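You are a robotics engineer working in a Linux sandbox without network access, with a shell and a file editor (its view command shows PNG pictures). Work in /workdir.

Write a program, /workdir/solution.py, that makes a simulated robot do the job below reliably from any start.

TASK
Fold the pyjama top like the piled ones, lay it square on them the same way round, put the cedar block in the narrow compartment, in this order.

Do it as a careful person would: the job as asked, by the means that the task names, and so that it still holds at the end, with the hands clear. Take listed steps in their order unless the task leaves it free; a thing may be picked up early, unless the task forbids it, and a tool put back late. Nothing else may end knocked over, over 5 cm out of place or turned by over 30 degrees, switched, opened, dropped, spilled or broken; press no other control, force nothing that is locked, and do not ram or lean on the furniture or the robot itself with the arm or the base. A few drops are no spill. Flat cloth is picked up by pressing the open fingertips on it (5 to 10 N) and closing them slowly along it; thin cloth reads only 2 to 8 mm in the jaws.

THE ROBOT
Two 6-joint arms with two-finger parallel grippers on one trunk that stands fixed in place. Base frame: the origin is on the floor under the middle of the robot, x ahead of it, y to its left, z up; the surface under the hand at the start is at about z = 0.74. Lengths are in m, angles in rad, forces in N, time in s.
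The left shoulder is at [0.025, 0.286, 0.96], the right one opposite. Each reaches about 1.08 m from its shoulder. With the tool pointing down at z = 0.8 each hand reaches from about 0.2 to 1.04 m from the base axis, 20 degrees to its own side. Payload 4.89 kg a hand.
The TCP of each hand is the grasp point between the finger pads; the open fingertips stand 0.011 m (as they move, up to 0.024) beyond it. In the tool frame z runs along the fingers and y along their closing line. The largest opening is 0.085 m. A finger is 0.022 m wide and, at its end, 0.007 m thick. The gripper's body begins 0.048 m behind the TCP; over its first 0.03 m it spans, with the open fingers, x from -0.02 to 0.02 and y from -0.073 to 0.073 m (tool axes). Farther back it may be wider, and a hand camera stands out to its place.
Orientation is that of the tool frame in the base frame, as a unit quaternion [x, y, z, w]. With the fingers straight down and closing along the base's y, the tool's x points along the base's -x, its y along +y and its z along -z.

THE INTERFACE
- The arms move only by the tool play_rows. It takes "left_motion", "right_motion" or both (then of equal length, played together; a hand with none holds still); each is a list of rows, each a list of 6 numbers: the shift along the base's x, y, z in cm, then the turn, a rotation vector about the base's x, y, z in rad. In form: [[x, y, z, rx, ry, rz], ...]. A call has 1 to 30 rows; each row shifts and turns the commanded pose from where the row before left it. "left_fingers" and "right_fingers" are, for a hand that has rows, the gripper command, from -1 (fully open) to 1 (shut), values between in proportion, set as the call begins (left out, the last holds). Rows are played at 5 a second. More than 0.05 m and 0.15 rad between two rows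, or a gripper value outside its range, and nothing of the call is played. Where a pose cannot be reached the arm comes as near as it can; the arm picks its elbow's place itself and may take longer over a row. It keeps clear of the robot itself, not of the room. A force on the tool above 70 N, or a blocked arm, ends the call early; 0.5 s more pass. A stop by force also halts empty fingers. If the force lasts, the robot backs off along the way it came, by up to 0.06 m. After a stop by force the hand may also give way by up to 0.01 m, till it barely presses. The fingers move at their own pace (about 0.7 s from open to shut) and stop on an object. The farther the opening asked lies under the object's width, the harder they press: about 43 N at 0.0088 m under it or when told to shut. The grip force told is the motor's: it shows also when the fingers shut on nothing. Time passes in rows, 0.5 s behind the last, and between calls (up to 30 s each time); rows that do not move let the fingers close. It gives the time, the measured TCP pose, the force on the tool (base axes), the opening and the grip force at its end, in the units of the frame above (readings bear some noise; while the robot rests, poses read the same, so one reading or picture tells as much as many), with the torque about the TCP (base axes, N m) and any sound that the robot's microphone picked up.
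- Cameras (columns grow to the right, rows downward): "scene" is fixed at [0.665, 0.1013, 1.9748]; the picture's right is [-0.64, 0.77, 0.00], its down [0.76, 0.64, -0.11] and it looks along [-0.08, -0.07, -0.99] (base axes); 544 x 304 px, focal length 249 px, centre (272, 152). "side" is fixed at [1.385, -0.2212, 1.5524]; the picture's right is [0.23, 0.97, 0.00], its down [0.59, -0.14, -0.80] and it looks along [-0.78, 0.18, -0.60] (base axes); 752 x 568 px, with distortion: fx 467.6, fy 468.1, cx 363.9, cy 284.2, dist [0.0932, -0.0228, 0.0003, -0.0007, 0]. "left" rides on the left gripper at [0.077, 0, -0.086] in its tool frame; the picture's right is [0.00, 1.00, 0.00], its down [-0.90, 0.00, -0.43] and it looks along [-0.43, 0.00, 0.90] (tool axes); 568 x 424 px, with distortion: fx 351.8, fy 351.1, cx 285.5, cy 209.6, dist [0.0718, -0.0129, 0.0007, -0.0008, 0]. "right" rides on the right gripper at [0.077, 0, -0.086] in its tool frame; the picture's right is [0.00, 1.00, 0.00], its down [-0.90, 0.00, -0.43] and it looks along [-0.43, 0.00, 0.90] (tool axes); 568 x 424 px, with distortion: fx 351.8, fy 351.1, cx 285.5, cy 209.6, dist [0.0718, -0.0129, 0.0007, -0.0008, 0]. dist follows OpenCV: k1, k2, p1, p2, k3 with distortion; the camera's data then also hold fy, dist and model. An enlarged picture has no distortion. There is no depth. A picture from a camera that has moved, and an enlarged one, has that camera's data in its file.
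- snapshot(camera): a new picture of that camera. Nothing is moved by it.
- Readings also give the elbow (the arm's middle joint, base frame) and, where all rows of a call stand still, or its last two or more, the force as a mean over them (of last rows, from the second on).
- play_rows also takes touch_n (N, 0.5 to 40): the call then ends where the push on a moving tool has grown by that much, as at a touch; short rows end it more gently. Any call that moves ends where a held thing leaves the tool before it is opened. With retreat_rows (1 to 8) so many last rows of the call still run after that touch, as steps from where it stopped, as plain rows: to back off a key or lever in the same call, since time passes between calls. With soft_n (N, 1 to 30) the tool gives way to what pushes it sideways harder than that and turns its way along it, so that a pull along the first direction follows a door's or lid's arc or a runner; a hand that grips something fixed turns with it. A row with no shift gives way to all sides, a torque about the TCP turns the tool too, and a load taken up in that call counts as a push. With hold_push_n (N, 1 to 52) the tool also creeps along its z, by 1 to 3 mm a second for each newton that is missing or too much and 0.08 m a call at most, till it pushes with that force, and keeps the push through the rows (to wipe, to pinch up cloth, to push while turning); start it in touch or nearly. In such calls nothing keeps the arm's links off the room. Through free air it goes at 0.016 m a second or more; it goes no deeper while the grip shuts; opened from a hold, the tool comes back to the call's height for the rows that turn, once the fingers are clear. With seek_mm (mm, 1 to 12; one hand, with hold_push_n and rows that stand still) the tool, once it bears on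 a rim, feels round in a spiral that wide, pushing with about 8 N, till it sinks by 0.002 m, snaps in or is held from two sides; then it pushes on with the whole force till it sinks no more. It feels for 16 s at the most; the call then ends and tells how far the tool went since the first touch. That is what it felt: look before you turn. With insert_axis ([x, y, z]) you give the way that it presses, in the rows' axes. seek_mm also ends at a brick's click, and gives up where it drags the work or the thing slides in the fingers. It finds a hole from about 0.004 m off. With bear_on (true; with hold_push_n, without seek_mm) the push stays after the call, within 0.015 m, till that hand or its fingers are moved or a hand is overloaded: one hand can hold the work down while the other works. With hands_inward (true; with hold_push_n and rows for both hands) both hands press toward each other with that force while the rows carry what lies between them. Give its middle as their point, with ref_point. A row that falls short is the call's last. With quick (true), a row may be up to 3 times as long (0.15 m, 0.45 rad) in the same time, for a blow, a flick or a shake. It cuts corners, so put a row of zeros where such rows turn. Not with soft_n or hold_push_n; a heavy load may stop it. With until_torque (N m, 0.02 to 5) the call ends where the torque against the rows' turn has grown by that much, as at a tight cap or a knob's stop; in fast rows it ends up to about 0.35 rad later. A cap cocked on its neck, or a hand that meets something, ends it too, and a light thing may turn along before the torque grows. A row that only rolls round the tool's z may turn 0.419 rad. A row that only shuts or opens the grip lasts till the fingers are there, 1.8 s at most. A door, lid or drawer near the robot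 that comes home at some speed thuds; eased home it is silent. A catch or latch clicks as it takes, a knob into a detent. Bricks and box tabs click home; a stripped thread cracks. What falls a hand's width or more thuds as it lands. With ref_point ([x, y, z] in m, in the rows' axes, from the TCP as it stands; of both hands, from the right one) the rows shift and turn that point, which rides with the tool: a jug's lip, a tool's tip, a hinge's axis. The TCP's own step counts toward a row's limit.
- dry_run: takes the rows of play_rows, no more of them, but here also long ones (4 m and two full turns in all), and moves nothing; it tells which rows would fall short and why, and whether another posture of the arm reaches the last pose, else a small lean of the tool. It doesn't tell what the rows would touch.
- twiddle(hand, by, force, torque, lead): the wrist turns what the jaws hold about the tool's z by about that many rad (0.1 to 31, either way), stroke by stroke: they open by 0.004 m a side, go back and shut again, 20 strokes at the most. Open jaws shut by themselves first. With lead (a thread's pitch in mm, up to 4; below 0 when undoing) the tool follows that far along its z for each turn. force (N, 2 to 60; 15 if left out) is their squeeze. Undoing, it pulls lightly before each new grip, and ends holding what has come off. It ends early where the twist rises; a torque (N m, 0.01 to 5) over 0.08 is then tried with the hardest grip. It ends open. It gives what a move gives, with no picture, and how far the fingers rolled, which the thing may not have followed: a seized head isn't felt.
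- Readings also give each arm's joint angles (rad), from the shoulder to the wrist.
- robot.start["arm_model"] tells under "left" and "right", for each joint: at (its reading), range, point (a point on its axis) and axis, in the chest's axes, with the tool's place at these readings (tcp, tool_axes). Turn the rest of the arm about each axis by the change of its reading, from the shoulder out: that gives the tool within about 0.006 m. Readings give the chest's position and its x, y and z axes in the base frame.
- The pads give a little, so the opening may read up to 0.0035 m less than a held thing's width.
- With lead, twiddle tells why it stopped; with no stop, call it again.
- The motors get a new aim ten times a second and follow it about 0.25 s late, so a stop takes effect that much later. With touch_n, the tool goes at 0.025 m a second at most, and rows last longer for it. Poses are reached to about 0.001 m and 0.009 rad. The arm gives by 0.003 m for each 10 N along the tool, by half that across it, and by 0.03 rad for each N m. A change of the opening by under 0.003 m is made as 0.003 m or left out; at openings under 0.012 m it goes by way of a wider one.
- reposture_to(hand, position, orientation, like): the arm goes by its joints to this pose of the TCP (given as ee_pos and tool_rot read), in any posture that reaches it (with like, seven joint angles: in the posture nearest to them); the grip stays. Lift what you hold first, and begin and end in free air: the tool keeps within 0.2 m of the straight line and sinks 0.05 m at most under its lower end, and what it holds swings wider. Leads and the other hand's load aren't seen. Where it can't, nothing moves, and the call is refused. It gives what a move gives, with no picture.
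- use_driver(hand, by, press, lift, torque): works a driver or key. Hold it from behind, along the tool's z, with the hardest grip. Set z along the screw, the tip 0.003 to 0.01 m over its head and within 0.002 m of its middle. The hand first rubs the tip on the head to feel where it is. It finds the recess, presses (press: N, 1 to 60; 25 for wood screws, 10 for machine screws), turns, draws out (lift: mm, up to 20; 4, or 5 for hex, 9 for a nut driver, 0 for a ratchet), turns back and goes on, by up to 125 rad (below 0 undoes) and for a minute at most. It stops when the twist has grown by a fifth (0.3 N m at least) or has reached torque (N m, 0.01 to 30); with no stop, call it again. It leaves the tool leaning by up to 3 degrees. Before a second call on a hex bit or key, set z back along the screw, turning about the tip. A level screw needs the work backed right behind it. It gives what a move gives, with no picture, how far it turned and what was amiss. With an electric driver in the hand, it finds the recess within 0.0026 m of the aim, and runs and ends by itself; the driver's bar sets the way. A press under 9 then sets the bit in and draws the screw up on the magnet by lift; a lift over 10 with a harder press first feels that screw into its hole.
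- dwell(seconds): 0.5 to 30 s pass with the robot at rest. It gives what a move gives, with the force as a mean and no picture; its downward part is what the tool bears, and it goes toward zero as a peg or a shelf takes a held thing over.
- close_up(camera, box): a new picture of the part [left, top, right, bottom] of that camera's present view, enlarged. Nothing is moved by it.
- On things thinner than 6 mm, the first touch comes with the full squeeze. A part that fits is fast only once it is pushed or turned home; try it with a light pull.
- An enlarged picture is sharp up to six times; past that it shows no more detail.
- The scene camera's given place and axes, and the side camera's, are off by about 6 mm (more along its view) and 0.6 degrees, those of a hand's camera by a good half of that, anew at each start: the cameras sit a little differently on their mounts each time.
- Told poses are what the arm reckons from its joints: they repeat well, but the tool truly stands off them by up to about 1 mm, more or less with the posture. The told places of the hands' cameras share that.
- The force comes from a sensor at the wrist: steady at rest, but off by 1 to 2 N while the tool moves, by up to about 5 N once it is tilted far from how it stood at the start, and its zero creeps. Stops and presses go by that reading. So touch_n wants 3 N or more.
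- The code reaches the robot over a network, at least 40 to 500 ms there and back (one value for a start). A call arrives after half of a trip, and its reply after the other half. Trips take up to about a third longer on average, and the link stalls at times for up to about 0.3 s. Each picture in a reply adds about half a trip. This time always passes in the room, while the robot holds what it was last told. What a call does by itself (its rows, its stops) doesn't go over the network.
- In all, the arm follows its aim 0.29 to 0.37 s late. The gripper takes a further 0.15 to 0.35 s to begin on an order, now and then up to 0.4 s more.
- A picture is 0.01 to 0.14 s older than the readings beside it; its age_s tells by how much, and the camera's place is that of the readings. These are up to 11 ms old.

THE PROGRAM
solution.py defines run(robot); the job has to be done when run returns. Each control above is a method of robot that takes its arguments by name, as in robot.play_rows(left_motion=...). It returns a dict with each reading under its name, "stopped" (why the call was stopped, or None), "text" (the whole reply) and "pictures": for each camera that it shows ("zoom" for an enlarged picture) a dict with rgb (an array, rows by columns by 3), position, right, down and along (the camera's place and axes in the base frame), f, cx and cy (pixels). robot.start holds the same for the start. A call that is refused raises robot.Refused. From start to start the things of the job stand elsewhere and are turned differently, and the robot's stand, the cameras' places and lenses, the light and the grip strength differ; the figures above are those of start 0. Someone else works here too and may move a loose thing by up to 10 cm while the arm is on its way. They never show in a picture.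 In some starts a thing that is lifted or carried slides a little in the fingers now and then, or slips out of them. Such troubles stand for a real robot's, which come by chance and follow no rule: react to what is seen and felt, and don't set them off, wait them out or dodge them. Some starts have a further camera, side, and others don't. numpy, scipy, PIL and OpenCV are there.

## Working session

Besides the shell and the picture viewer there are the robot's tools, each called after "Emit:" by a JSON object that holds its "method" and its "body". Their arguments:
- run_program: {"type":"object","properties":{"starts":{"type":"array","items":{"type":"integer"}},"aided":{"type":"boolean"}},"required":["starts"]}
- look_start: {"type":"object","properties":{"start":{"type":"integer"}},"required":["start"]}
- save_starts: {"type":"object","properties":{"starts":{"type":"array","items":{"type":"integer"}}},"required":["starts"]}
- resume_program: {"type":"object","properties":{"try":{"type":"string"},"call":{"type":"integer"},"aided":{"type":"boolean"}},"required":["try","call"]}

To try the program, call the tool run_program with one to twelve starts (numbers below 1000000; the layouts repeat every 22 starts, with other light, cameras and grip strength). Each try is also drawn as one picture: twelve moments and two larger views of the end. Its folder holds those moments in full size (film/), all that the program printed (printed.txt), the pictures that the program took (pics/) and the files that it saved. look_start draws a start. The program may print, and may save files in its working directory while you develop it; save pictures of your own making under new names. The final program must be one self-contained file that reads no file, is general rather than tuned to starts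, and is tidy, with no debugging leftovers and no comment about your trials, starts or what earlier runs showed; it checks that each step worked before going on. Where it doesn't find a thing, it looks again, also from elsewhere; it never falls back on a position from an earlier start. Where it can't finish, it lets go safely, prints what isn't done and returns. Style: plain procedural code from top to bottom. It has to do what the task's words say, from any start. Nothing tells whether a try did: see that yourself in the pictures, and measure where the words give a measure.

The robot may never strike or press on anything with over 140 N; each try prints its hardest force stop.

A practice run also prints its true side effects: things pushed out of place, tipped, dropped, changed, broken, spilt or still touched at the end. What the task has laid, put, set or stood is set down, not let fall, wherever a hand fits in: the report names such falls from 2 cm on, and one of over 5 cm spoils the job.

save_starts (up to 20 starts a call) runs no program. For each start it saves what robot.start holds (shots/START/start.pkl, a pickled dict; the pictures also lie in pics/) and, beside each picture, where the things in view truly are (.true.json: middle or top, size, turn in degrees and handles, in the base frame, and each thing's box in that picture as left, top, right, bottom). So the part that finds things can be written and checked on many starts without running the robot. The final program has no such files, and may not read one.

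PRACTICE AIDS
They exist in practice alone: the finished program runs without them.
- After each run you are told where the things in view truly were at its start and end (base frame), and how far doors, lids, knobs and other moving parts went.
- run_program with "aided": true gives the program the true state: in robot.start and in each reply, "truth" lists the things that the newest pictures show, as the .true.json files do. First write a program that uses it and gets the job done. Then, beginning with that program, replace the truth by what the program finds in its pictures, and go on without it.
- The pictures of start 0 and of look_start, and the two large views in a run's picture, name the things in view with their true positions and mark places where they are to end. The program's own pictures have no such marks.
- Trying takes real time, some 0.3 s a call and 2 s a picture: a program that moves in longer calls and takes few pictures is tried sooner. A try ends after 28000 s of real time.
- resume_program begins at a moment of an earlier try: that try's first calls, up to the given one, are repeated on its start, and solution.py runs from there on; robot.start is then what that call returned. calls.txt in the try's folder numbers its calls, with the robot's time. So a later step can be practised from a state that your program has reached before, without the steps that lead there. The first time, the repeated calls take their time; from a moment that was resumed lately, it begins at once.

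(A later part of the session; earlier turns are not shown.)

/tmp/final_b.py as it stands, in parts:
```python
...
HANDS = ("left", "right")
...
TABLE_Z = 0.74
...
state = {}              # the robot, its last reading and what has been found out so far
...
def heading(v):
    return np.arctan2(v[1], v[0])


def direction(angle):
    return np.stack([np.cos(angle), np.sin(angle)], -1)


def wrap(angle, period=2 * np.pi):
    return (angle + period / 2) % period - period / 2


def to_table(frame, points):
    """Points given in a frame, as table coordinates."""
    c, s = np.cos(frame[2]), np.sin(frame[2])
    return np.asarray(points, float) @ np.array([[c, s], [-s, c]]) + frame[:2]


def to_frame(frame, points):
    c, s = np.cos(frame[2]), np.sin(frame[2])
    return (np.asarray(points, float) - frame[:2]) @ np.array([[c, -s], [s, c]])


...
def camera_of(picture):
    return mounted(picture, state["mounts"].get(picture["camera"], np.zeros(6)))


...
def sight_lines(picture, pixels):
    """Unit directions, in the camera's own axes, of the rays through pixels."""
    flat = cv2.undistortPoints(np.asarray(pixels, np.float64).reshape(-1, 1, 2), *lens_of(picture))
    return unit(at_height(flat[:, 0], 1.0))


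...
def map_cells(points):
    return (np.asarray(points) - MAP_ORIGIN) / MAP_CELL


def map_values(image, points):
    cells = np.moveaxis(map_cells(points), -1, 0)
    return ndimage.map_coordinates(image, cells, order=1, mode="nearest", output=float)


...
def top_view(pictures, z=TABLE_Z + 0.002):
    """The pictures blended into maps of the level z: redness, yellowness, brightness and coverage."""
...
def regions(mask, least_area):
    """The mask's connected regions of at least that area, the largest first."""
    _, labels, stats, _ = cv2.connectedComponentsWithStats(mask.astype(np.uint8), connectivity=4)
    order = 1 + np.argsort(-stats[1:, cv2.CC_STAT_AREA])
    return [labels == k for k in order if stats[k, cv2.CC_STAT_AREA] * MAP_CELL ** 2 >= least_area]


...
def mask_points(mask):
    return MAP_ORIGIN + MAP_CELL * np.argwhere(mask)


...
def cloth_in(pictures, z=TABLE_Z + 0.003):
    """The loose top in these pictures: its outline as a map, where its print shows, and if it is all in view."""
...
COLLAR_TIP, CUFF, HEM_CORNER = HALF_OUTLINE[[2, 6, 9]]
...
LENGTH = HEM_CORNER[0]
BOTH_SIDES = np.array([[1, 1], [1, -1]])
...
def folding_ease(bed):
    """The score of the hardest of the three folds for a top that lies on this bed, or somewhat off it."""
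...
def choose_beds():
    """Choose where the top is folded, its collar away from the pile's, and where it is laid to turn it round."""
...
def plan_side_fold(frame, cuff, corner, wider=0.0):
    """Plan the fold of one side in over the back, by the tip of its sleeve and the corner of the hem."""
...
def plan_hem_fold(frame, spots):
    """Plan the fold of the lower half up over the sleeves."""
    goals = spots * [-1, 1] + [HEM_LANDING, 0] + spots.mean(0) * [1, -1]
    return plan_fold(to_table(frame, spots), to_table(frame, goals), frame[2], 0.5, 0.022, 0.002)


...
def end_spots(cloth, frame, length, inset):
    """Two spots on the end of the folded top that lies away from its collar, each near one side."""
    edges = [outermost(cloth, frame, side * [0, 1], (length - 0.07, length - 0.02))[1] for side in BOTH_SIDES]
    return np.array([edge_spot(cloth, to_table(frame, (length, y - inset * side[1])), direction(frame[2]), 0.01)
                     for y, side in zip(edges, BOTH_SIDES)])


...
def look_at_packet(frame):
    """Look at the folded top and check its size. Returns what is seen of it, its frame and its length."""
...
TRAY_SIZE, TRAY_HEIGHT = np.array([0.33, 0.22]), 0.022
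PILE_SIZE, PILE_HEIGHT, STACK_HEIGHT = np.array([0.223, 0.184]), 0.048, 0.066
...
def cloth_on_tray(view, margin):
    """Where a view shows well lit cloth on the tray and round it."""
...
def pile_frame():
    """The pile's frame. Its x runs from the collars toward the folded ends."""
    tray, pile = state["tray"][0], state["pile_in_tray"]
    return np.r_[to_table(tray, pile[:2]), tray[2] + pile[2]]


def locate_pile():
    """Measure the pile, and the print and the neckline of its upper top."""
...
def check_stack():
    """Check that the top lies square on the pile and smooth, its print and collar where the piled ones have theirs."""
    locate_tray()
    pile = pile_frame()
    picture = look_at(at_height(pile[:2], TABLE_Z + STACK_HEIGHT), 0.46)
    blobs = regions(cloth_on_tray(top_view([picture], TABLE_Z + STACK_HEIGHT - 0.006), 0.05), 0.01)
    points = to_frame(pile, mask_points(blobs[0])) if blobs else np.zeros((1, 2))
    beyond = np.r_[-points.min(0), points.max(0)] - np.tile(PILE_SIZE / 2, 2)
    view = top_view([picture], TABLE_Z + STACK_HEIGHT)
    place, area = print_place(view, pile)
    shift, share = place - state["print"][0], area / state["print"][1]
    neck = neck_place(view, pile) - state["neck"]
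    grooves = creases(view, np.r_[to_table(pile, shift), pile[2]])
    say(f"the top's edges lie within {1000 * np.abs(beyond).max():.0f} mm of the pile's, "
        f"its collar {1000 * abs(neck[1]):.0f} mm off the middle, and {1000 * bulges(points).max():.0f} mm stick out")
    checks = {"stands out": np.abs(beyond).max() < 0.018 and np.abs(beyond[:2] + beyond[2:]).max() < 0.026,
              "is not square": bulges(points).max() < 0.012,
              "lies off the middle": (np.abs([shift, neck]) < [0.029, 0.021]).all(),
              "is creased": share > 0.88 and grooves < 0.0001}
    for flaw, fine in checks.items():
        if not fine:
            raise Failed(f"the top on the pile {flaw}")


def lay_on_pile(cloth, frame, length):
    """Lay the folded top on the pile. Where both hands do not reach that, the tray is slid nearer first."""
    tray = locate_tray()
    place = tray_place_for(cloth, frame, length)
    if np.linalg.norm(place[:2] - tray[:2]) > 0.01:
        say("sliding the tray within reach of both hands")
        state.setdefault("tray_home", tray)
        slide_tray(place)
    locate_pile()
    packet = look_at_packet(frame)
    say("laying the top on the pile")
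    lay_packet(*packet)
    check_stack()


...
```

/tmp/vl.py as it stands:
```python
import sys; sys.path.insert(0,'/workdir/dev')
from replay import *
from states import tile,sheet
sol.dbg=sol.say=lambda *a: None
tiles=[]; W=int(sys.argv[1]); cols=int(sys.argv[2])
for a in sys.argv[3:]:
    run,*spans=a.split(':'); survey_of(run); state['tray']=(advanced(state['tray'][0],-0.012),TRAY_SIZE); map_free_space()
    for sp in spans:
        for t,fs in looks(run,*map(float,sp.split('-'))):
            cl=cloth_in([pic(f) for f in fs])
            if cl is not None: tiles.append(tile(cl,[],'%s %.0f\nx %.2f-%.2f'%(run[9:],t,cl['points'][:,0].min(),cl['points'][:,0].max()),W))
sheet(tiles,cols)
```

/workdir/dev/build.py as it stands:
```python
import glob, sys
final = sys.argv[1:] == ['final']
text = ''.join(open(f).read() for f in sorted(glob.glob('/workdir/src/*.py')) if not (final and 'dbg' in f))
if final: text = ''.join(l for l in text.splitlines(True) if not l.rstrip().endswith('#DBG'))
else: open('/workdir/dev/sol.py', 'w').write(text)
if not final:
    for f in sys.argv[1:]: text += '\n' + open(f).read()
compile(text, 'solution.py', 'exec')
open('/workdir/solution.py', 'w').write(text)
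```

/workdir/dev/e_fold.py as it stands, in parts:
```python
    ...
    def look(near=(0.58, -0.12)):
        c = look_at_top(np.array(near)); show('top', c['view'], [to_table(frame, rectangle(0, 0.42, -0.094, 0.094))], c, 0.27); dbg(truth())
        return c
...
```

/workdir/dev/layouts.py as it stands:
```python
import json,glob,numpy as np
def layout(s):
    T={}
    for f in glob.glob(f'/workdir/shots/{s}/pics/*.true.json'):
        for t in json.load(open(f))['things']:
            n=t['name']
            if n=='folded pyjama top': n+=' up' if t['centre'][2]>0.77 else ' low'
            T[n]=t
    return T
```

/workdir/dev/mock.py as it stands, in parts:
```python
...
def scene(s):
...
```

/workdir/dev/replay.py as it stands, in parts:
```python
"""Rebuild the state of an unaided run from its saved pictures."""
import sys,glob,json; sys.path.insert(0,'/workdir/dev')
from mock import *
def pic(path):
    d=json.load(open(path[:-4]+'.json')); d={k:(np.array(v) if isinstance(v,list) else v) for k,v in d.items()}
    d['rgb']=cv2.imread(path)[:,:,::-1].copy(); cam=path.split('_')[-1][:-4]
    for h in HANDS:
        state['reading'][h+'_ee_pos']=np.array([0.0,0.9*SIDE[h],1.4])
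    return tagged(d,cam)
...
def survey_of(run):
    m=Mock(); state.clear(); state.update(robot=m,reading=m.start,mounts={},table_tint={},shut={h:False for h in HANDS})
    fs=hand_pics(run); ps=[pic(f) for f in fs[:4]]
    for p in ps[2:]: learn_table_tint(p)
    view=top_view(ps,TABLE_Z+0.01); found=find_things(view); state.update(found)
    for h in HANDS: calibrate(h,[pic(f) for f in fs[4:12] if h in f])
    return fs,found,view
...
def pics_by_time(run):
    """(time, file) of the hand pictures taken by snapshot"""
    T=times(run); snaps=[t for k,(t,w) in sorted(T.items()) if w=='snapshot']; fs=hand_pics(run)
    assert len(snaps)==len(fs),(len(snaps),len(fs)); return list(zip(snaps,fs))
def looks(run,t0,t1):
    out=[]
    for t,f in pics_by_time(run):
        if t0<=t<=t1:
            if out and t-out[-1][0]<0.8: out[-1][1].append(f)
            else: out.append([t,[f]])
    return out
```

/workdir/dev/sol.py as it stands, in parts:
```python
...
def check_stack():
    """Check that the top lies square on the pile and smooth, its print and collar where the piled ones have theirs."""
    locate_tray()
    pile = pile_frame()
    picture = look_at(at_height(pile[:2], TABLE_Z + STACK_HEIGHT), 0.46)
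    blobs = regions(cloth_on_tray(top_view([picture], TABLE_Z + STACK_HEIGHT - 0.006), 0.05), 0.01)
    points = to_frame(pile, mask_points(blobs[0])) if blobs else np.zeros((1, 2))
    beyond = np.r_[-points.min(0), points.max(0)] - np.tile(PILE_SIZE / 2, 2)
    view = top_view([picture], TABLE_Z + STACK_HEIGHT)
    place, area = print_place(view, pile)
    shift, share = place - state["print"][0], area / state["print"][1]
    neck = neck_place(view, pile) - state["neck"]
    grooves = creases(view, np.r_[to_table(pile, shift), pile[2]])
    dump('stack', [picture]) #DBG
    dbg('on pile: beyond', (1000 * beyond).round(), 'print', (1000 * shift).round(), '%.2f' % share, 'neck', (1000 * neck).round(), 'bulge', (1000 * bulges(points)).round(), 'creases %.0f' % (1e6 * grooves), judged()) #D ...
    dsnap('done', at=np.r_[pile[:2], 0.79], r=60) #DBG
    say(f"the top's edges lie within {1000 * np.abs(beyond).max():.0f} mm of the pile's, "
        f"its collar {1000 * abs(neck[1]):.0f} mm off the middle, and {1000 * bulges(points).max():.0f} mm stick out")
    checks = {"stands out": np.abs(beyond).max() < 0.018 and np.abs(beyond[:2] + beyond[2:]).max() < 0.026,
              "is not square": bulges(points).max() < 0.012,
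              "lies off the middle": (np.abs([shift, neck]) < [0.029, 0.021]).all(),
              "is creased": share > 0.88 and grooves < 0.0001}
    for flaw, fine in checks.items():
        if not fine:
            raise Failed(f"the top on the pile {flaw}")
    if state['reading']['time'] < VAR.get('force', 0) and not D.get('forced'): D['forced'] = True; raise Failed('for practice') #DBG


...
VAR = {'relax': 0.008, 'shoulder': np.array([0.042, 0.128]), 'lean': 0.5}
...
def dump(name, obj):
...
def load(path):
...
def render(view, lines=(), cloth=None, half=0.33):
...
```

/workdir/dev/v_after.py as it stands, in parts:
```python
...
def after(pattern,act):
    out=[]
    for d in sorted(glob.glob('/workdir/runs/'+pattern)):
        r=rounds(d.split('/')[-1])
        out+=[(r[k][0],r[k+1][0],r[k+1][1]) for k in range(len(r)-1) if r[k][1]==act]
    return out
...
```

View /tmp/m.png

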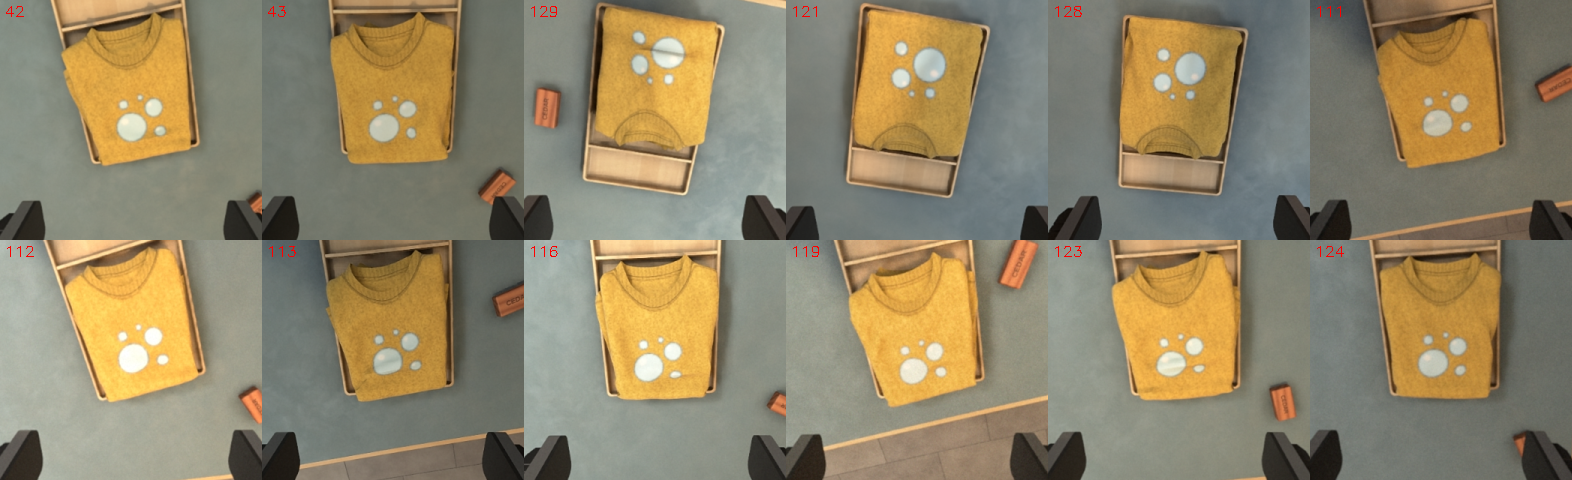

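```bash
cd /workdir; python3 - <<'E'
import sys; sys.path.insert(0,'/workdir/dev')
from replay import *
ims=[]
for s in (42,43,129,121,128,111,112,113,116,119,123,124):
    t,f=pics_by_time('030_start%d'%s)[-1]
    im=cv2.resize(cv2.imread(f)[0:330,90:480],None,fx=0.55,fy=0.55,interpolation=cv2.INTER_AREA); cv2.putText(im,str(s),(4,16),0,0.5,(0,0,255),1); ims.append(im)
top=np.vstack([np.hstack(ims[:6]),np.hstack(ims[6:])]); ims=[]
for s,ts in ((129,(487.4,520.2)),(121,(319.1,352.5))):
    P=pics_by_time('030_start%d'%s)
    for tt in ts:
        t,f=min(P,key=lambda p:abs(p[0]-tt)); im=cv2.resize(cv2.imread(f)[0:330,110:460],None,fx=0.9,fy=0.9,interpolation=cv2.INTER_AREA); cv2.putText(im,'%d %.0f'%(s,t),(4,16),0,0.5,(0,0,255),1); ims.append(im)
low=np.hstack(ims); low=np.pad(low,((0,0),(0,top.shape[1]-low.shape[1]),(0,0)))
cv2.imwrite('/tmp/m.png',np.vstack([top,low]))
E
```

```text
(no output)
```

View /tmp/m.png

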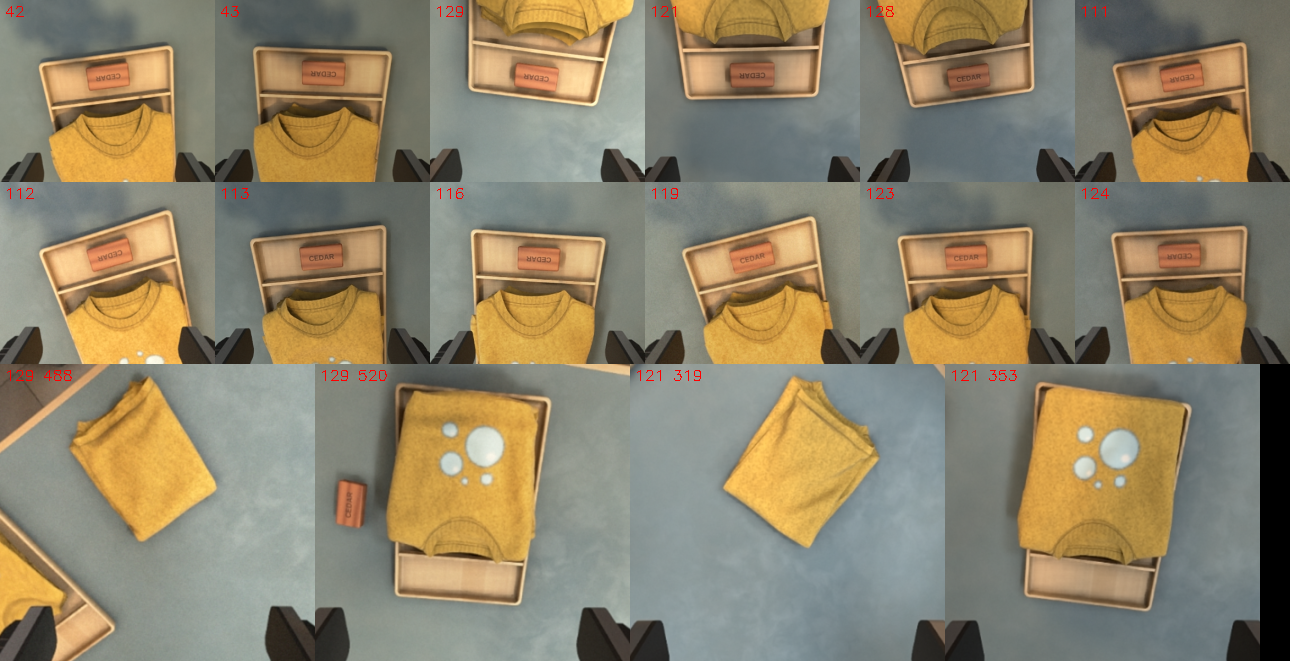

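```bash
cd /workdir; python3 dev/build.py >/dev/null; cp /tmp/final_b.py solution.py; cat > dev/t_lays.py <<'E'
import sys,re; sys.path.insert(0,'/workdir/dev')
from replay import *
logs=[]
sol.dbg=lambda *a: logs.append(a); sol.say=lambda *a: None; VAR['snaps']=False; sol.judged=lambda: ''
out=[]
for d in sys.argv[2:]:
    run=d.split('/')[-1]; fs,found,view=survey_of(run); home=state['tray']; P=pics_by_time(run)
    L=open(d+'/printed.txt').read().splitlines()
    for i,l in enumerate(L):
        if 'laying the top' in l and 'edges lie' in L[i+1]:
            t0=float(l.split()[0]); t1=float(L[i+1].split()[0])
            before=[f for t,f in P if t<=t0+0.05][-3:]; after=[f for t,f in P if t0+0.05<t<=t1+0.05]
            if len(after)!=2: print(run,'odd',len(after)); continue
            try:
                p=pic(before[0]); look=camera_of(p); ray=look[1]@sight_lines(p,[[p['cx'],p['cy']-45]])[0]; c=look[0]+ray*(0.762-look[0][2])/ray[2]
                q=[pic(before[0]),pic(before[1])]; sol.look_at=lambda *a: q.pop(0)
                a=home[0][2]; state['tray']=(np.r_[c[:2]+0.11*direction(a),a],TRAY_SIZE); sol.look_round=lambda *a: 1/0
                pile=locate_pile()
                cl=cloth_in([pic(before[2])],TABLE_Z+0.014); sol.look_at_top=lambda *a,**k: cl
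                cl,frame,length=look_at_packet(np.r_[cl['centre'],0 if np.cos(a)<0 else np.pi])
                spots=end_spots(cl,frame,length,0.018)
                q=[pic(f) for f in after]; logs.clear()
                try: check_stack()
                except Failed as e: pass
                r=[x for x in logs if x[0]=='on pile: beyond'][0]
                v=top_view([pic(after[1])],TABLE_Z+STACK_HEIGHT-0.006); pts=to_frame(pile_frame(),mask_points(regions(cloth_on_tray(v,0.05),0.01)[0]))
                out.append(dict(run=run,t=t0,B=np.cos(a)<0,pile=pile,frame=frame,length=length,spots=spots,outline=cl['outline'],points=cl['points'],beyond=r[1],prnt=r[3],neck=r[6],bulge=r[8],stack=pts))
                print(run,t0,'AB'[int(np.cos(a)<0)],r[1],r[3],r[6],L[i+1][30:],flush=True)
            except Exception as e: print(run,t0,'ERR',repr(e))
pickle.dump(out,open(sys.argv[1],'wb'))
E
(python3 dev/t_lays.py /tmp/l27.pkl runs/027_start* > /tmp/a.txt 2>&1 & python3 dev/t_lays.py /tmp/l30.pkl runs/030_start* > /tmp/b.txt 2>&1; wait); cut -c1-170 /tmp/a.txt /tmp/b.txt
```

```text
027_start107 824.0 ERR IndexError('pop from empty list')
027_start66 344.9 ERR TypeError("'NoneType' object is not subscriptable")
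027_start70 556.9 ERR IndexError('pop from empty list')
027_start70 975.5 ERR IndexError('pop from empty list')
027_start71 621.4 ERR Failed("the folded top is not of the piled ones' size")
027_start74 457.1 ERR IndexError('pop from empty list')
027_start76 295.8 ERR Failed("the folded top is not of the piled ones' size")
027_start76 730.1 ERR TypeError("'NoneType' object is not subscriptable")
027_start81 805.4 ERR Failed("the folded top is not of the piled ones' size")
027_start82 odd 1
027_start84 odd 3
027_start99 1171.6 ERR IndexError('pop from empty list')
030_start111 273.9 ERR TypeError("'NoneType' object is not subscriptable")
030_start112 odd 1
030_start113 759.9 ERR TypeError("'NoneType' object is not subscriptable")
030_start116 308.1 ERR Failed("the folded top is not of the piled ones' size")
030_start119 502.1 ERR TypeError("'NoneType' object is not subscriptable")
030_start121 319.1 ERR IndexError('pop from empty list')
030_start121 897.7 ERR IndexError('pop from empty list')
030_start123 331.2 ERR Failed("the folded top is not of the piled ones' size")
030_start124 351.0 ERR Failed("the folded top is not of the piled ones' size")
030_start128 308.7 ERR IndexError('pop from empty list')
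030_start129 487.4 ERR IndexError('pop from empty list')
030_start129 odd 1
030_start42 624.7 ERR Failed("the folded top is not of the piled ones' size")
030_start43 294.4 ERR Failed("the folded top is not of the piled ones' size")
```

```bash
cd /workdir; python3 - <<'E'
import sys; sys.path.insert(0,'/workdir/dev')
from replay import *
for run,t0,t1 in (('030_start111',243,310),('030_start128',265,342)):
    for t,f in pics_by_time(run):
        if t0<t<t1: print(t,f.split('/')[-1],np.round(json.load(open(f[:-4]+'.json'))['position'],3))
E
```

```text
243.7 152_left.png [0.676 0.297 1.181]
246.1 155_left.png [0.676 0.296 1.179]
266.7 165_left.png [0.557 0.301 1.18 ]
267.9 167_left.png [0.554 0.301 1.18 ]
269.8 169_left.png [0.703 0.293 1.245]
274.0 171_right.png [ 0.575 -0.135  1.301]
306.0 184_left.png [0.554 0.302 1.18 ]
307.8 186_left.png [0.704 0.289 1.263]
309.8 189_left.png [0.555 0.302 1.18 ]
268.4 168_right.png [ 0.511 -0.482  1.177]
280.7 171_right.png [ 0.51  -0.481  1.177]
302.3 181_right.png [ 0.589 -0.372  1.177]
303.6 183_right.png [ 0.588 -0.373  1.176]
305.7 185_right.png [ 0.431 -0.379  1.243]
308.9 187_right.png [ 0.495 -0.018  1.296]
337.9 200_right.png [ 0.588 -0.373  1.178]
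339.7 202_right.png [ 0.43  -0.375  1.261]
341.7 204_right.png [ 0.589 -0.374  1.177]
```

```bash
cd /workdir; sed -i 's/+0\.05/+0.75/g' dev/t_lays.py; (python3 dev/t_lays.py /tmp/l27.pkl runs/027_start* > /tmp/a.txt 2>&1 & python3 dev/t_lays.py /tmp/l30.pkl runs/030_start* > /tmp/b.txt 2>&1; wait); cut -c1-190 /tmp/a.txt /tmp/b.txt | sed 's/of the pile.s, its//; s/off the middle, and//'
```

```text
027_start107 824.0 B [-2.  2.  4. -4.] [-13. -10.] [-14. -14.] within 4 mm  collar 14 mm  4 mm stick out
027_start66 344.9 A [ 1. 13. 15.  0.] [-5.  1.] [-8. -3.] within 13 mm  collar 3 mm  5 mm stick out
027_start70 556.9 B [ 3.  7.  6. 10.] [ -9. -13.] [-14. -15.] within 10 mm  collar 15 mm  13 mm stick out
027_start70 975.5 B [ 2. -0.  8. 14.] [-12.   1.] [-12.   8.] within 15 mm  collar 8 mm  4 mm stick out
027_start71 621.4 A [-1. 17. 13. -5.] [-15.  -7.] [-15. -17.] within 16 mm  collar 15 mm  6 mm stick out
027_start74 457.1 B [-7.  2.  8.  2.] [-10.   5.] [-9. -6.] within 8 mm  collar 6 mm  5 mm stick out
027_start76 295.8 A [-12.  14.  17.  14.] [1. 1.] [ 5. -9.] within 15 mm  collar 9 mm  10 mm stick out
027_start76 730.1 A [-8. 10. 17. 13.] [1. 3.] [2. 0.] within 12 mm  collar 0 mm  6 mm stick out
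027_start81 805.4 A [-0.  7. 12. 10.] [-6.  1.] [-8. -3.] within 10 mm  collar 3 mm  10 mm stick out
027_start82 374.1 B [-1.  3.  7. 12.] [-10.   6.] [-9. 17.] within 12 mm  collar 17 mm  4 mm stick out
027_start84 370.6 B [ 3.  0. 10. 12.] [-22.   6.] [-20.  14.] within 12 mm  collar 14 mm  4 mm stick out
027_start99 1171.6 B [3. 0. 5. 5.] [-15.  13.] [-18.   2.] within 5 mm  collar 2 mm  6 mm stick out
030_start111 273.9 A [-1.  4.  7.  3.] [-20.   7.] [-20.   0.] within 7 mm  collar 0 mm  5 mm stick out
030_start112 497.0 A [-5. -1.  9.  5.] [-13.   4.] [-15.   9.] within 5 mm  collar 9 mm  4 mm stick out
030_start113 759.9 A [-1.  8. 11.  5.] [-11.   7.] [-9. -5.] within 8 mm  collar 5 mm  9 mm stick out
030_start116 308.1 A [ 5.  4.  7. 12.] [-8. -0.] [-12.   3.] within 13 mm  collar 3 mm  8 mm stick out
030_start119 502.1 A [-1. 11. 15. 14.] [0. 0.] [-2.  0.] within 14 mm  collar 0 mm  8 mm stick out
030_start121 319.1 B [ 7.  9.  3. 30.] [-16.   9.] [-21.   9.] within 30 mm  collar 9 mm  11 mm stick out
030_start121 897.7 B [ 1.  2.  5. 15.] [-20.   9.] [-24.  11.] within 15 mm  collar 11 mm  8 mm stick out
030_start123 331.2 A [-1.  9. 15. 12.] [-6.  1.] [-5. -6.] within 12 mm  collar 6 mm  9 mm stick out
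030_start124 351.0 A [ 3. -2. 16. 14.] [-8.  7.] [-8. 17.] within 14 mm  collar 17 mm  6 mm stick out
030_start128 308.7 B [ 2. -0.  3. 12.] [-20.  11.] [-21.  20.] within 12 mm  collar 20 mm  6 mm stick out
030_start129 487.4 B [ 7.  6.  2. 26.] [-16.   3.] [-18.   9.] within 26 mm  collar 9 mm  10 mm stick out
030_start129 1315.8 B [-8. 10.  3.  1.] [-2.  2.] [-3.  2.] within 10 mm  collar 2 mm  4 mm stick out
030_start42 624.7 A [ 6. 11.  2.  9.] [-13.   9.] [-15.  11.] within 11 mm  collar 11 mm  8 mm stick out
030_start43 294.4 A [ 3.  7. 21.  8.] [-2. -2.] [-5. -9.] within 17 mm  collar 8 mm  3 mm stick out
```

```bash
cd /workdir; cat > /tmp/reg.py <<'E'
import sys; sys.path.insert(0,'/workdir/dev')
from mock import *
D=pickle.load(open('/tmp/l27.pkl','rb'))+pickle.load(open('/tmp/l30.pkl','rb'))
rows=[]
for d in sorted(D,key=lambda d:d['B']):
    sp=d['spots']; f=d['frame']; a=f[2]+wrap(heading(sp[0]-sp[1])-np.pi/2-f[2],np.pi)
    g=np.r_[sp.mean(0),a]; p=to_frame(g,d['points']); x0=p[:,0].min()
    def band(p,a,b): 
        q=p[(p[:,0]>a)&(p[:,0]<b),1]; return (q.min()+q.max())/2*1000,np.ptp(q)*1000
    c,w=band(p,x0+0.03,x0+0.08); c2,w2=band(p,-0.04,-0.01)
    s=d['stack']; sc,sw=band(s,-0.085,-0.03); sc2,sw2=band(s,0.065,0.095)
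    sgn=-1 if d['B'] else 1
    flip=np.sign(np.cos(f[2])*np.cos(d['pile'][2]))
    rows.append((d['B'],flip*c,w,sc,sw,sc2,d['neck'][1],d['length']*1000,d['neck'][0],np.linalg.norm(sp[0]-sp[1])*1000))
    print(d['run'][2:],'AB'[int(d['B'])],'skew %5.1f'%np.degrees(a-f[2]),'packet: collar end c %5.1f w %3.0f | fold end c %5.1f w %3.0f'%(flip*c,w,flip*c2,w2),'len %.0f'%(1000*d['length']),' stack: c %5.1f w %3.0f | c %5.1f w %3.0f'%(sc,sw,sc2,sw2),'neck',d['neck'])
r=np.array(rows,float)
for B in (0,1):
    q=r[r[:,0]==B]; print('AB'[B],'mean',q.mean(0).round(1),'sd',q.std(0).round(1),'corr c',np.corrcoef(q[:,1],q[:,3])[0,1],np.polyfit(q[:,1],q[:,3],1),'corr neck',np.corrcoef(q[:,1],q[:,6])[0,1],'corr w',np.corrcoef(q[:,2],q[:,4])[0,1])
E
python3 /tmp/reg.py
```

```text
7_start66 A skew   1.2 packet: collar end c  -0.4 w 171 | fold end c  -0.6 w 178 len 219  stack: c  -6.5 w 198 | c  -4.2 w 183 neck [-8. -3.]
7_start71 A skew  -0.8 packet: collar end c  -4.9 w 175 | fold end c  -0.4 w 188 len 216  stack: c -10.7 w 196 | c  -8.8 w 183 neck [-15. -17.]
7_start76 A skew   2.0 packet: collar end c  -4.1 w 178 | fold end c   0.3 w 178 len 218  stack: c   0.2 w 211 | c   0.5 w 184 neck [ 5. -9.]
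7_start76 A skew   1.2 packet: collar end c  -2.9 w 179 | fold end c  -0.2 w 177 len 214  stack: c   1.5 w 206 | c   4.1 w 185 neck [2. 0.]
7_start81 A skew   1.3 packet: collar end c  -4.6 w 174 | fold end c  -0.1 w 170 len 216  stack: c   1.6 w 200 | c  -0.7 w 170 neck [-8. -3.]
0_start111 A skew   0.4 packet: collar end c   3.1 w 170 | fold end c  -0.2 w 178 len 218  stack: c  -0.4 w 190 | c   0.7 w 180 neck [-20.   0.]
0_start112 A skew  -0.0 packet: collar end c   0.8 w 173 | fold end c   0.3 w 169 len 225  stack: c   2.8 w 188 | c  -0.1 w 174 neck [-15.   9.]
0_start113 A skew  -0.4 packet: collar end c   2.1 w 172 | fold end c  -0.8 w 168 len 220  stack: c  -1.7 w 197 | c   1.8 w 174 neck [-9. -5.]
0_start116 A skew   0.9 packet: collar end c  -1.3 w 177 | fold end c  -0.3 w 165 len 217  stack: c   3.9 w 200 | c   3.4 w 170 neck [-12.   3.]
0_start119 A skew   1.7 packet: collar end c  -5.3 w 177 | fold end c  -0.1 w 176 len 212  stack: c   1.7 w 209 | c   1.2 w 182 neck [-2.  0.]
0_start123 A skew   0.4 packet: collar end c  -0.8 w 179 | fold end c  -0.2 w 178 len 222  stack: c   1.7 w 205 | c  -0.4 w 182 neck [-5. -6.]
0_start124 A skew   0.4 packet: collar end c   1.2 w 179 | fold end c  -1.3 w 169 len 220  stack: c   8.8 w 195 | c  -0.7 w 178 neck [-8. 17.]
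0_start42 A skew   1.3 packet: collar end c  -1.4 w 178 | fold end c  -1.1 w 173 len 215  stack: c  -0.7 w 204 | c   1.9 w 176 neck [-15.  11.]
0_start43 A skew  -0.8 packet: collar end c   3.1 w 182 | fold end c  -0.2 w 184 len 222  stack: c   0.5 w 198 | c   0.6 w 188 neck [-5. -9.]
7_start107 B skew   3.2 packet: collar end c  -7.1 w 167 | fold end c  -1.4 w 164 len 216  stack: c  -3.1 w 183 | c  -0.1 w 166 neck [-14. -14.]
7_start70 B skew   3.3 packet: collar end c  -5.5 w 167 | fold end c  -0.3 w 175 len 221  stack: c   1.6 w 201 | c  -6.2 w 176 neck [-14. -15.]
7_start70 B skew  -2.1 packet: collar end c   7.1 w 177 | fold end c   0.9 w 175 len 226  stack: c   7.4 w 198 | c   0.7 w 179 neck [-12.   8.]
7_start74 B skew   0.0 packet: collar end c   0.1 w 175 | fold end c   0.1 w 175 len 219  stack: c   0.4 w 188 | c  -2.2 w 174 neck [-9. -6.]
7_start82 B skew  -1.2 packet: collar end c   3.5 w 178 | fold end c   0.2 w 179 len 216  stack: c   4.5 w 200 | c   2.6 w 183 neck [-9. 17.]
7_start84 B skew   3.5 packet: collar end c  -4.8 w 176 | fold end c  -0.3 w 183 len 221  stack: c   5.8 w 196 | c   4.4 w 183 neck [-20.  14.]
7_start99 B skew   0.9 packet: collar end c  -4.0 w 169 | fold end c   0.1 w 162 len 222  stack: c   2.1 w 189 | c   4.2 w 169 neck [-18.   2.]
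0_start121 B skew   0.0 packet: collar end c   0.6 w 184 | fold end c  -0.3 w 177 len 223  stack: c  10.5 w 224 | c   2.8 w 194 neck [-21.   9.]
0_start121 B skew   0.8 packet: collar end c  -2.9 w 182 | fold end c  -0.6 w 180 len 219  stack: c   6.4 w 201 | c   0.1 w 184 neck [-24.  11.]
0_start128 B skew  -0.4 packet: collar end c   2.2 w 177 | fold end c   0.0 w 179 len 219  stack: c   7.4 w 192 | c   1.1 w 186 neck [-21.  20.]
0_start129 B skew   2.2 packet: collar end c  -3.7 w 168 | fold end c  -1.9 w 165 len 214  stack: c  10.1 w 217 | c   2.4 w 180 neck [-18.   9.]
0_start129 B skew   2.4 packet: collar end c  -4.7 w 185 | fold end c  -3.4 w 178 len 215  stack: c  -4.4 w 195 | c  -2.5 w 182 neck [-3.  2.]
A mean [  0.   -1.1 176.    0.2 199.8  -0.   -0.9 218.   -8.2 138.2] sd [0.  2.8 3.4 4.4 6.4 3.1 8.5 3.4 6.7 5.9] corr c 0.2326729041201913 [0.3634 0.6099] corr neck 0.2844210831229517 corr w 0.5592939956535304
B mean [  1.   -1.6 175.4   4.1 198.5   0.6   4.8 219.3 -15.2 137.6] sd [ 0.   4.1  6.2  4.6 11.1  3.  10.9  3.4  5.9  6.6] corr c 0.4895501166362145 [0.5501 4.9498] corr neck 0.5381863193753699 corr w 0.2766233296543404
```

```bash
cd /workdir; python3 - <<'E'
import sys; sys.path.insert(0,'/workdir/dev')
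from replay import *
sol.dbg=sol.say=lambda *a: None
ims=[]
for run,spans in (('030_start129',[(420,428),(828,901),(1250,1254)]),):
    survey_of(run)
    for t0,t1 in spans:
        for t,fs in looks(run,t0,t1):
            v=top_view([pic(f) for f in fs],TABLE_Z+0.004); im=render(v)
            a=(map_cells([0.44,-0.46])*2).astype(int); b=(map_cells([1.0,0.14])*2).astype(int); im=cv2.resize(im[a[0]:b[0],a[1]:b[1]],None,fx=0.42,fy=0.42,interpolation=cv2.INTER_AREA)
            cv2.putText(im,'%.0f'%t,(4,16),0,0.5,(0,0,255),1); ims.append(im)
cv2.imwrite('/tmp/m.png',np.hstack(ims))
E
awk '$2>830 && $2<901' runs/030_start129/calls.txt | awk '{printf "%s ", $2}'
```

```text
830.5 830.5 830.6 834.1 835.5 836.9 843.0 844.5 846.1 847.7 852.9 852.9 853.0 858.5 859.8 861.2 867.3 868.9 870.4 871.9 877.2 877.3 877.4 882.9 884.2 886.3 889.9 891.5 893.0 894.5 899.7 899.7 899.8 
```

View /tmp/m.png

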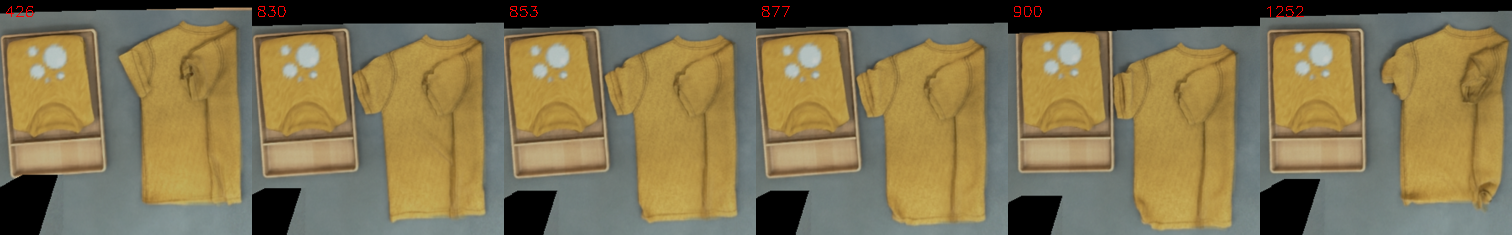

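```bash
cd /workdir; cat > /tmp/cr.py <<'E'
import sys; sys.path.insert(0,'/workdir/dev')
from mock import *
sol.dbg=sol.say=lambda *a: None
for s in map(int,sys.argv[1:]):
    T,m=scene(s); choose_beds(); bed=state['bed']
    print(s,bed.round(3),'cuff room',map_values(state['room'],to_table(bed,CUFF*BOTH_SIDES)).round(3),'fold %.3f'%folding_ease(bed),flush=True)
    if s==19:
        for b in ([.5,.025,0],[.5,.05,0],[.5,.075,0],[.4875,.05,0],[.4875,.075,-.075],[.5,.075,-.15],[.5,.1,-.15],[.5,.04,.075]):
            b=np.array(b); o=''
            for side in BOTH_SIDES:
                sc,g,f=plan_side_fold(b,CUFF*side,HEM_CORNER*side); o+=' | %.3f'%sc+' '.join(' yaw %.2f lean %.2f'%(g[h][3],np.linalg.norm(g[h][4:])) for h in HANDS)
            print('   ',b,map_values(state['room'],to_table(b,CUFF*BOTH_SIDES)).round(3),o,'hem %.3f'%plan_hem_fold(b,[LENGTH,0.07]*BOTH_SIDES)[0])
E
(python3 /tmp/cr.py 0 1 2 3 4 5 6 7 8 9 10 11 12 13 14 15 > /tmp/a.txt & python3 /tmp/cr.py 16 17 18 19 20 21 > /tmp/b.txt; wait); cat /tmp/a.txt /tmp/b.txt
```

```text
0 [ 0.763 -0.1    3.142] cuff room [0.277 0.063] fold 0.034
1 [ 0.763 -0.125  3.142] cuff room [0.302 0.059] fold 0.034
2 [ 0.775 -0.1    3.142] cuff room [0.283 0.065] fold 0.034
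3 [ 0.763 -0.125  3.142] cuff room [0.306 0.066] fold 0.034
4 [ 0.413  0.075 -0.15 ] cuff room [0.247 0.083] fold -0.015
5 [0.763 0.    3.142] cuff room [0.279 0.077] fold 0.034
6 [ 0.813 -0.025  3.142] cuff room [0.304 0.064] fold 0.034
7 [ 0.763 -0.125  3.142] cuff room [0.304 0.056] fold 0.034
8 [ 0.35   0.125 -0.3  ] cuff room [0.319 0.038] fold 0.015
9 [ 0.763 -0.175  3.292] cuff room [0.284 0.085] fold 0.023
10 [ 0.813 -0.1    3.292] cuff room [0.317 0.056] fold 0.034
11 [ 0.338 -0.025  0.15 ] cuff room [0.198 0.121] fold 0.033
12 [ 0.763 -0.075  3.142] cuff room [0.31 0.06] fold 0.034
13 [ 0.775 -0.075  3.142] cuff room [0.306 0.066] fold 0.034
14 [ 0.813 -0.025  3.142] cuff room [0.314 0.046] fold 0.034
15 [ 0.838 -0.05   3.142] cuff room [0.331 0.024] fold 0.034
16 [ 0.363  0.075 -0.15 ] cuff room [0.255 0.049] fold 0.011
17 [ 0.775 -0.075  3.142] cuff room [0.304 0.06 ] fold 0.034
18 [ 0.338 -0.025  0.15 ] cuff room [0.2   0.125] fold 0.033
19 [0.5   0.025 0.   ] cuff room [0.151 0.   ] fold -0.070
    [0.5   0.025 0.   ] [0.151 0.   ]  | -0.060 yaw 0.00 lean 0.00  yaw 0.90 lean 0.30 | -0.047 yaw -0.90 lean 0.30  yaw 0.00 lean 0.00 hem -0.030
    [0.5  0.05 0.  ] [0.151 0.025]  | -0.061 yaw 0.00 lean 0.00  yaw 0.90 lean 0.30 | -0.029 yaw 0.00 lean 0.00  yaw 0.50 lean 0.02 hem -0.032
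    [0.5   0.075 0.   ] [0.151 0.05 ]  | -0.062 yaw 0.00 lean 0.00  yaw 0.90 lean 0.30 | 0.001 yaw 0.00 lean 0.00  yaw 0.00 lean 0.06 hem -0.027
    [0.4875 0.05   0.    ] [0.138 0.026]  | -0.056 yaw 0.00 lean 0.00  yaw 0.90 lean 0.30 | -0.045 yaw 0.00 lean 0.30  yaw 0.00 lean 0.30 hem -0.002
    [ 0.4875  0.075  -0.075 ] [0.157 0.044]  | -0.069 yaw -0.07 lean 0.00  yaw 0.83 lean 0.30 | 0.025 yaw -0.07 lean 0.00  yaw -0.07 lean 0.00 hem 0.002
    [ 0.5    0.075 -0.15 ] [0.187 0.038]  | -0.071 yaw -0.15 lean 0.00  yaw 0.35 lean 0.63 | 0.038 yaw -0.15 lean 0.00  yaw -0.15 lean 0.00 hem -0.027Traceback (most recent call last):
  File "/tmp/cr.py", line 11, in <module>
    sc,g,f=plan_side_fold(b,CUFF*side,HEM_CORNER*side); o+=' | %.3f'%sc+' '.join(' yaw %.2f lean %.2f'%(g[h][3],np.linalg.norm(g[h][4:])) for h in HANDS)
           ~~~~~~~~~~~~~~^^^^^^^^^^^^^^^^^^^^^^^^^^^^^
  File "/workdir/dev/sol.py", line 1318, in plan_side_fold
    return plan_fold(to_table(frame, spots), to_table(frame, goals), frame[2] + np.pi / 2, 0.6, landing)
  File "/workdir/dev/sol.py", line 1309, in plan_fold
    return two_hand_grips(spots, [closing] * 2, plans, height)
  File "/workdir/dev/sol.py", line 922, in two_hand_grips
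    raise Failed("the two spots cannot be held at once")
sol.Failed: the two spots cannot be held at once
```

```bash
cd /workdir; python3 /tmp/vl.py 200 7 030_start42:20-492; awk '$2>18 && $2<80' runs/030_start42/calls.txt | awk '{printf "%s %s, ", $2,$4}'
```

```text
18.2 snapshot, 18.5 snapshot, 22.1 play_rows, 22.3 snapshot, 23.8 play_rows, 24.0 snapshot, 29.6 play_rows, 29.8 snapshot, 33.8 play_rows, 35.3 play_rows, 36.7 play_rows, 39.8 play_rows, 41.5 play_rows, 43.3 play_rows, 44.4 play_rows, 45.8 play_rows, 52.1 play_rows, 53.8 play_rows, 55.4 play_rows, 56.5 play_rows, 58.0 play_rows, 61.3 play_rows, 63.0 play_rows, 69.1 play_rows, 70.4 play_rows, 75.3 play_rows, 76.9 play_rows, 78.6 play_rows, 
```

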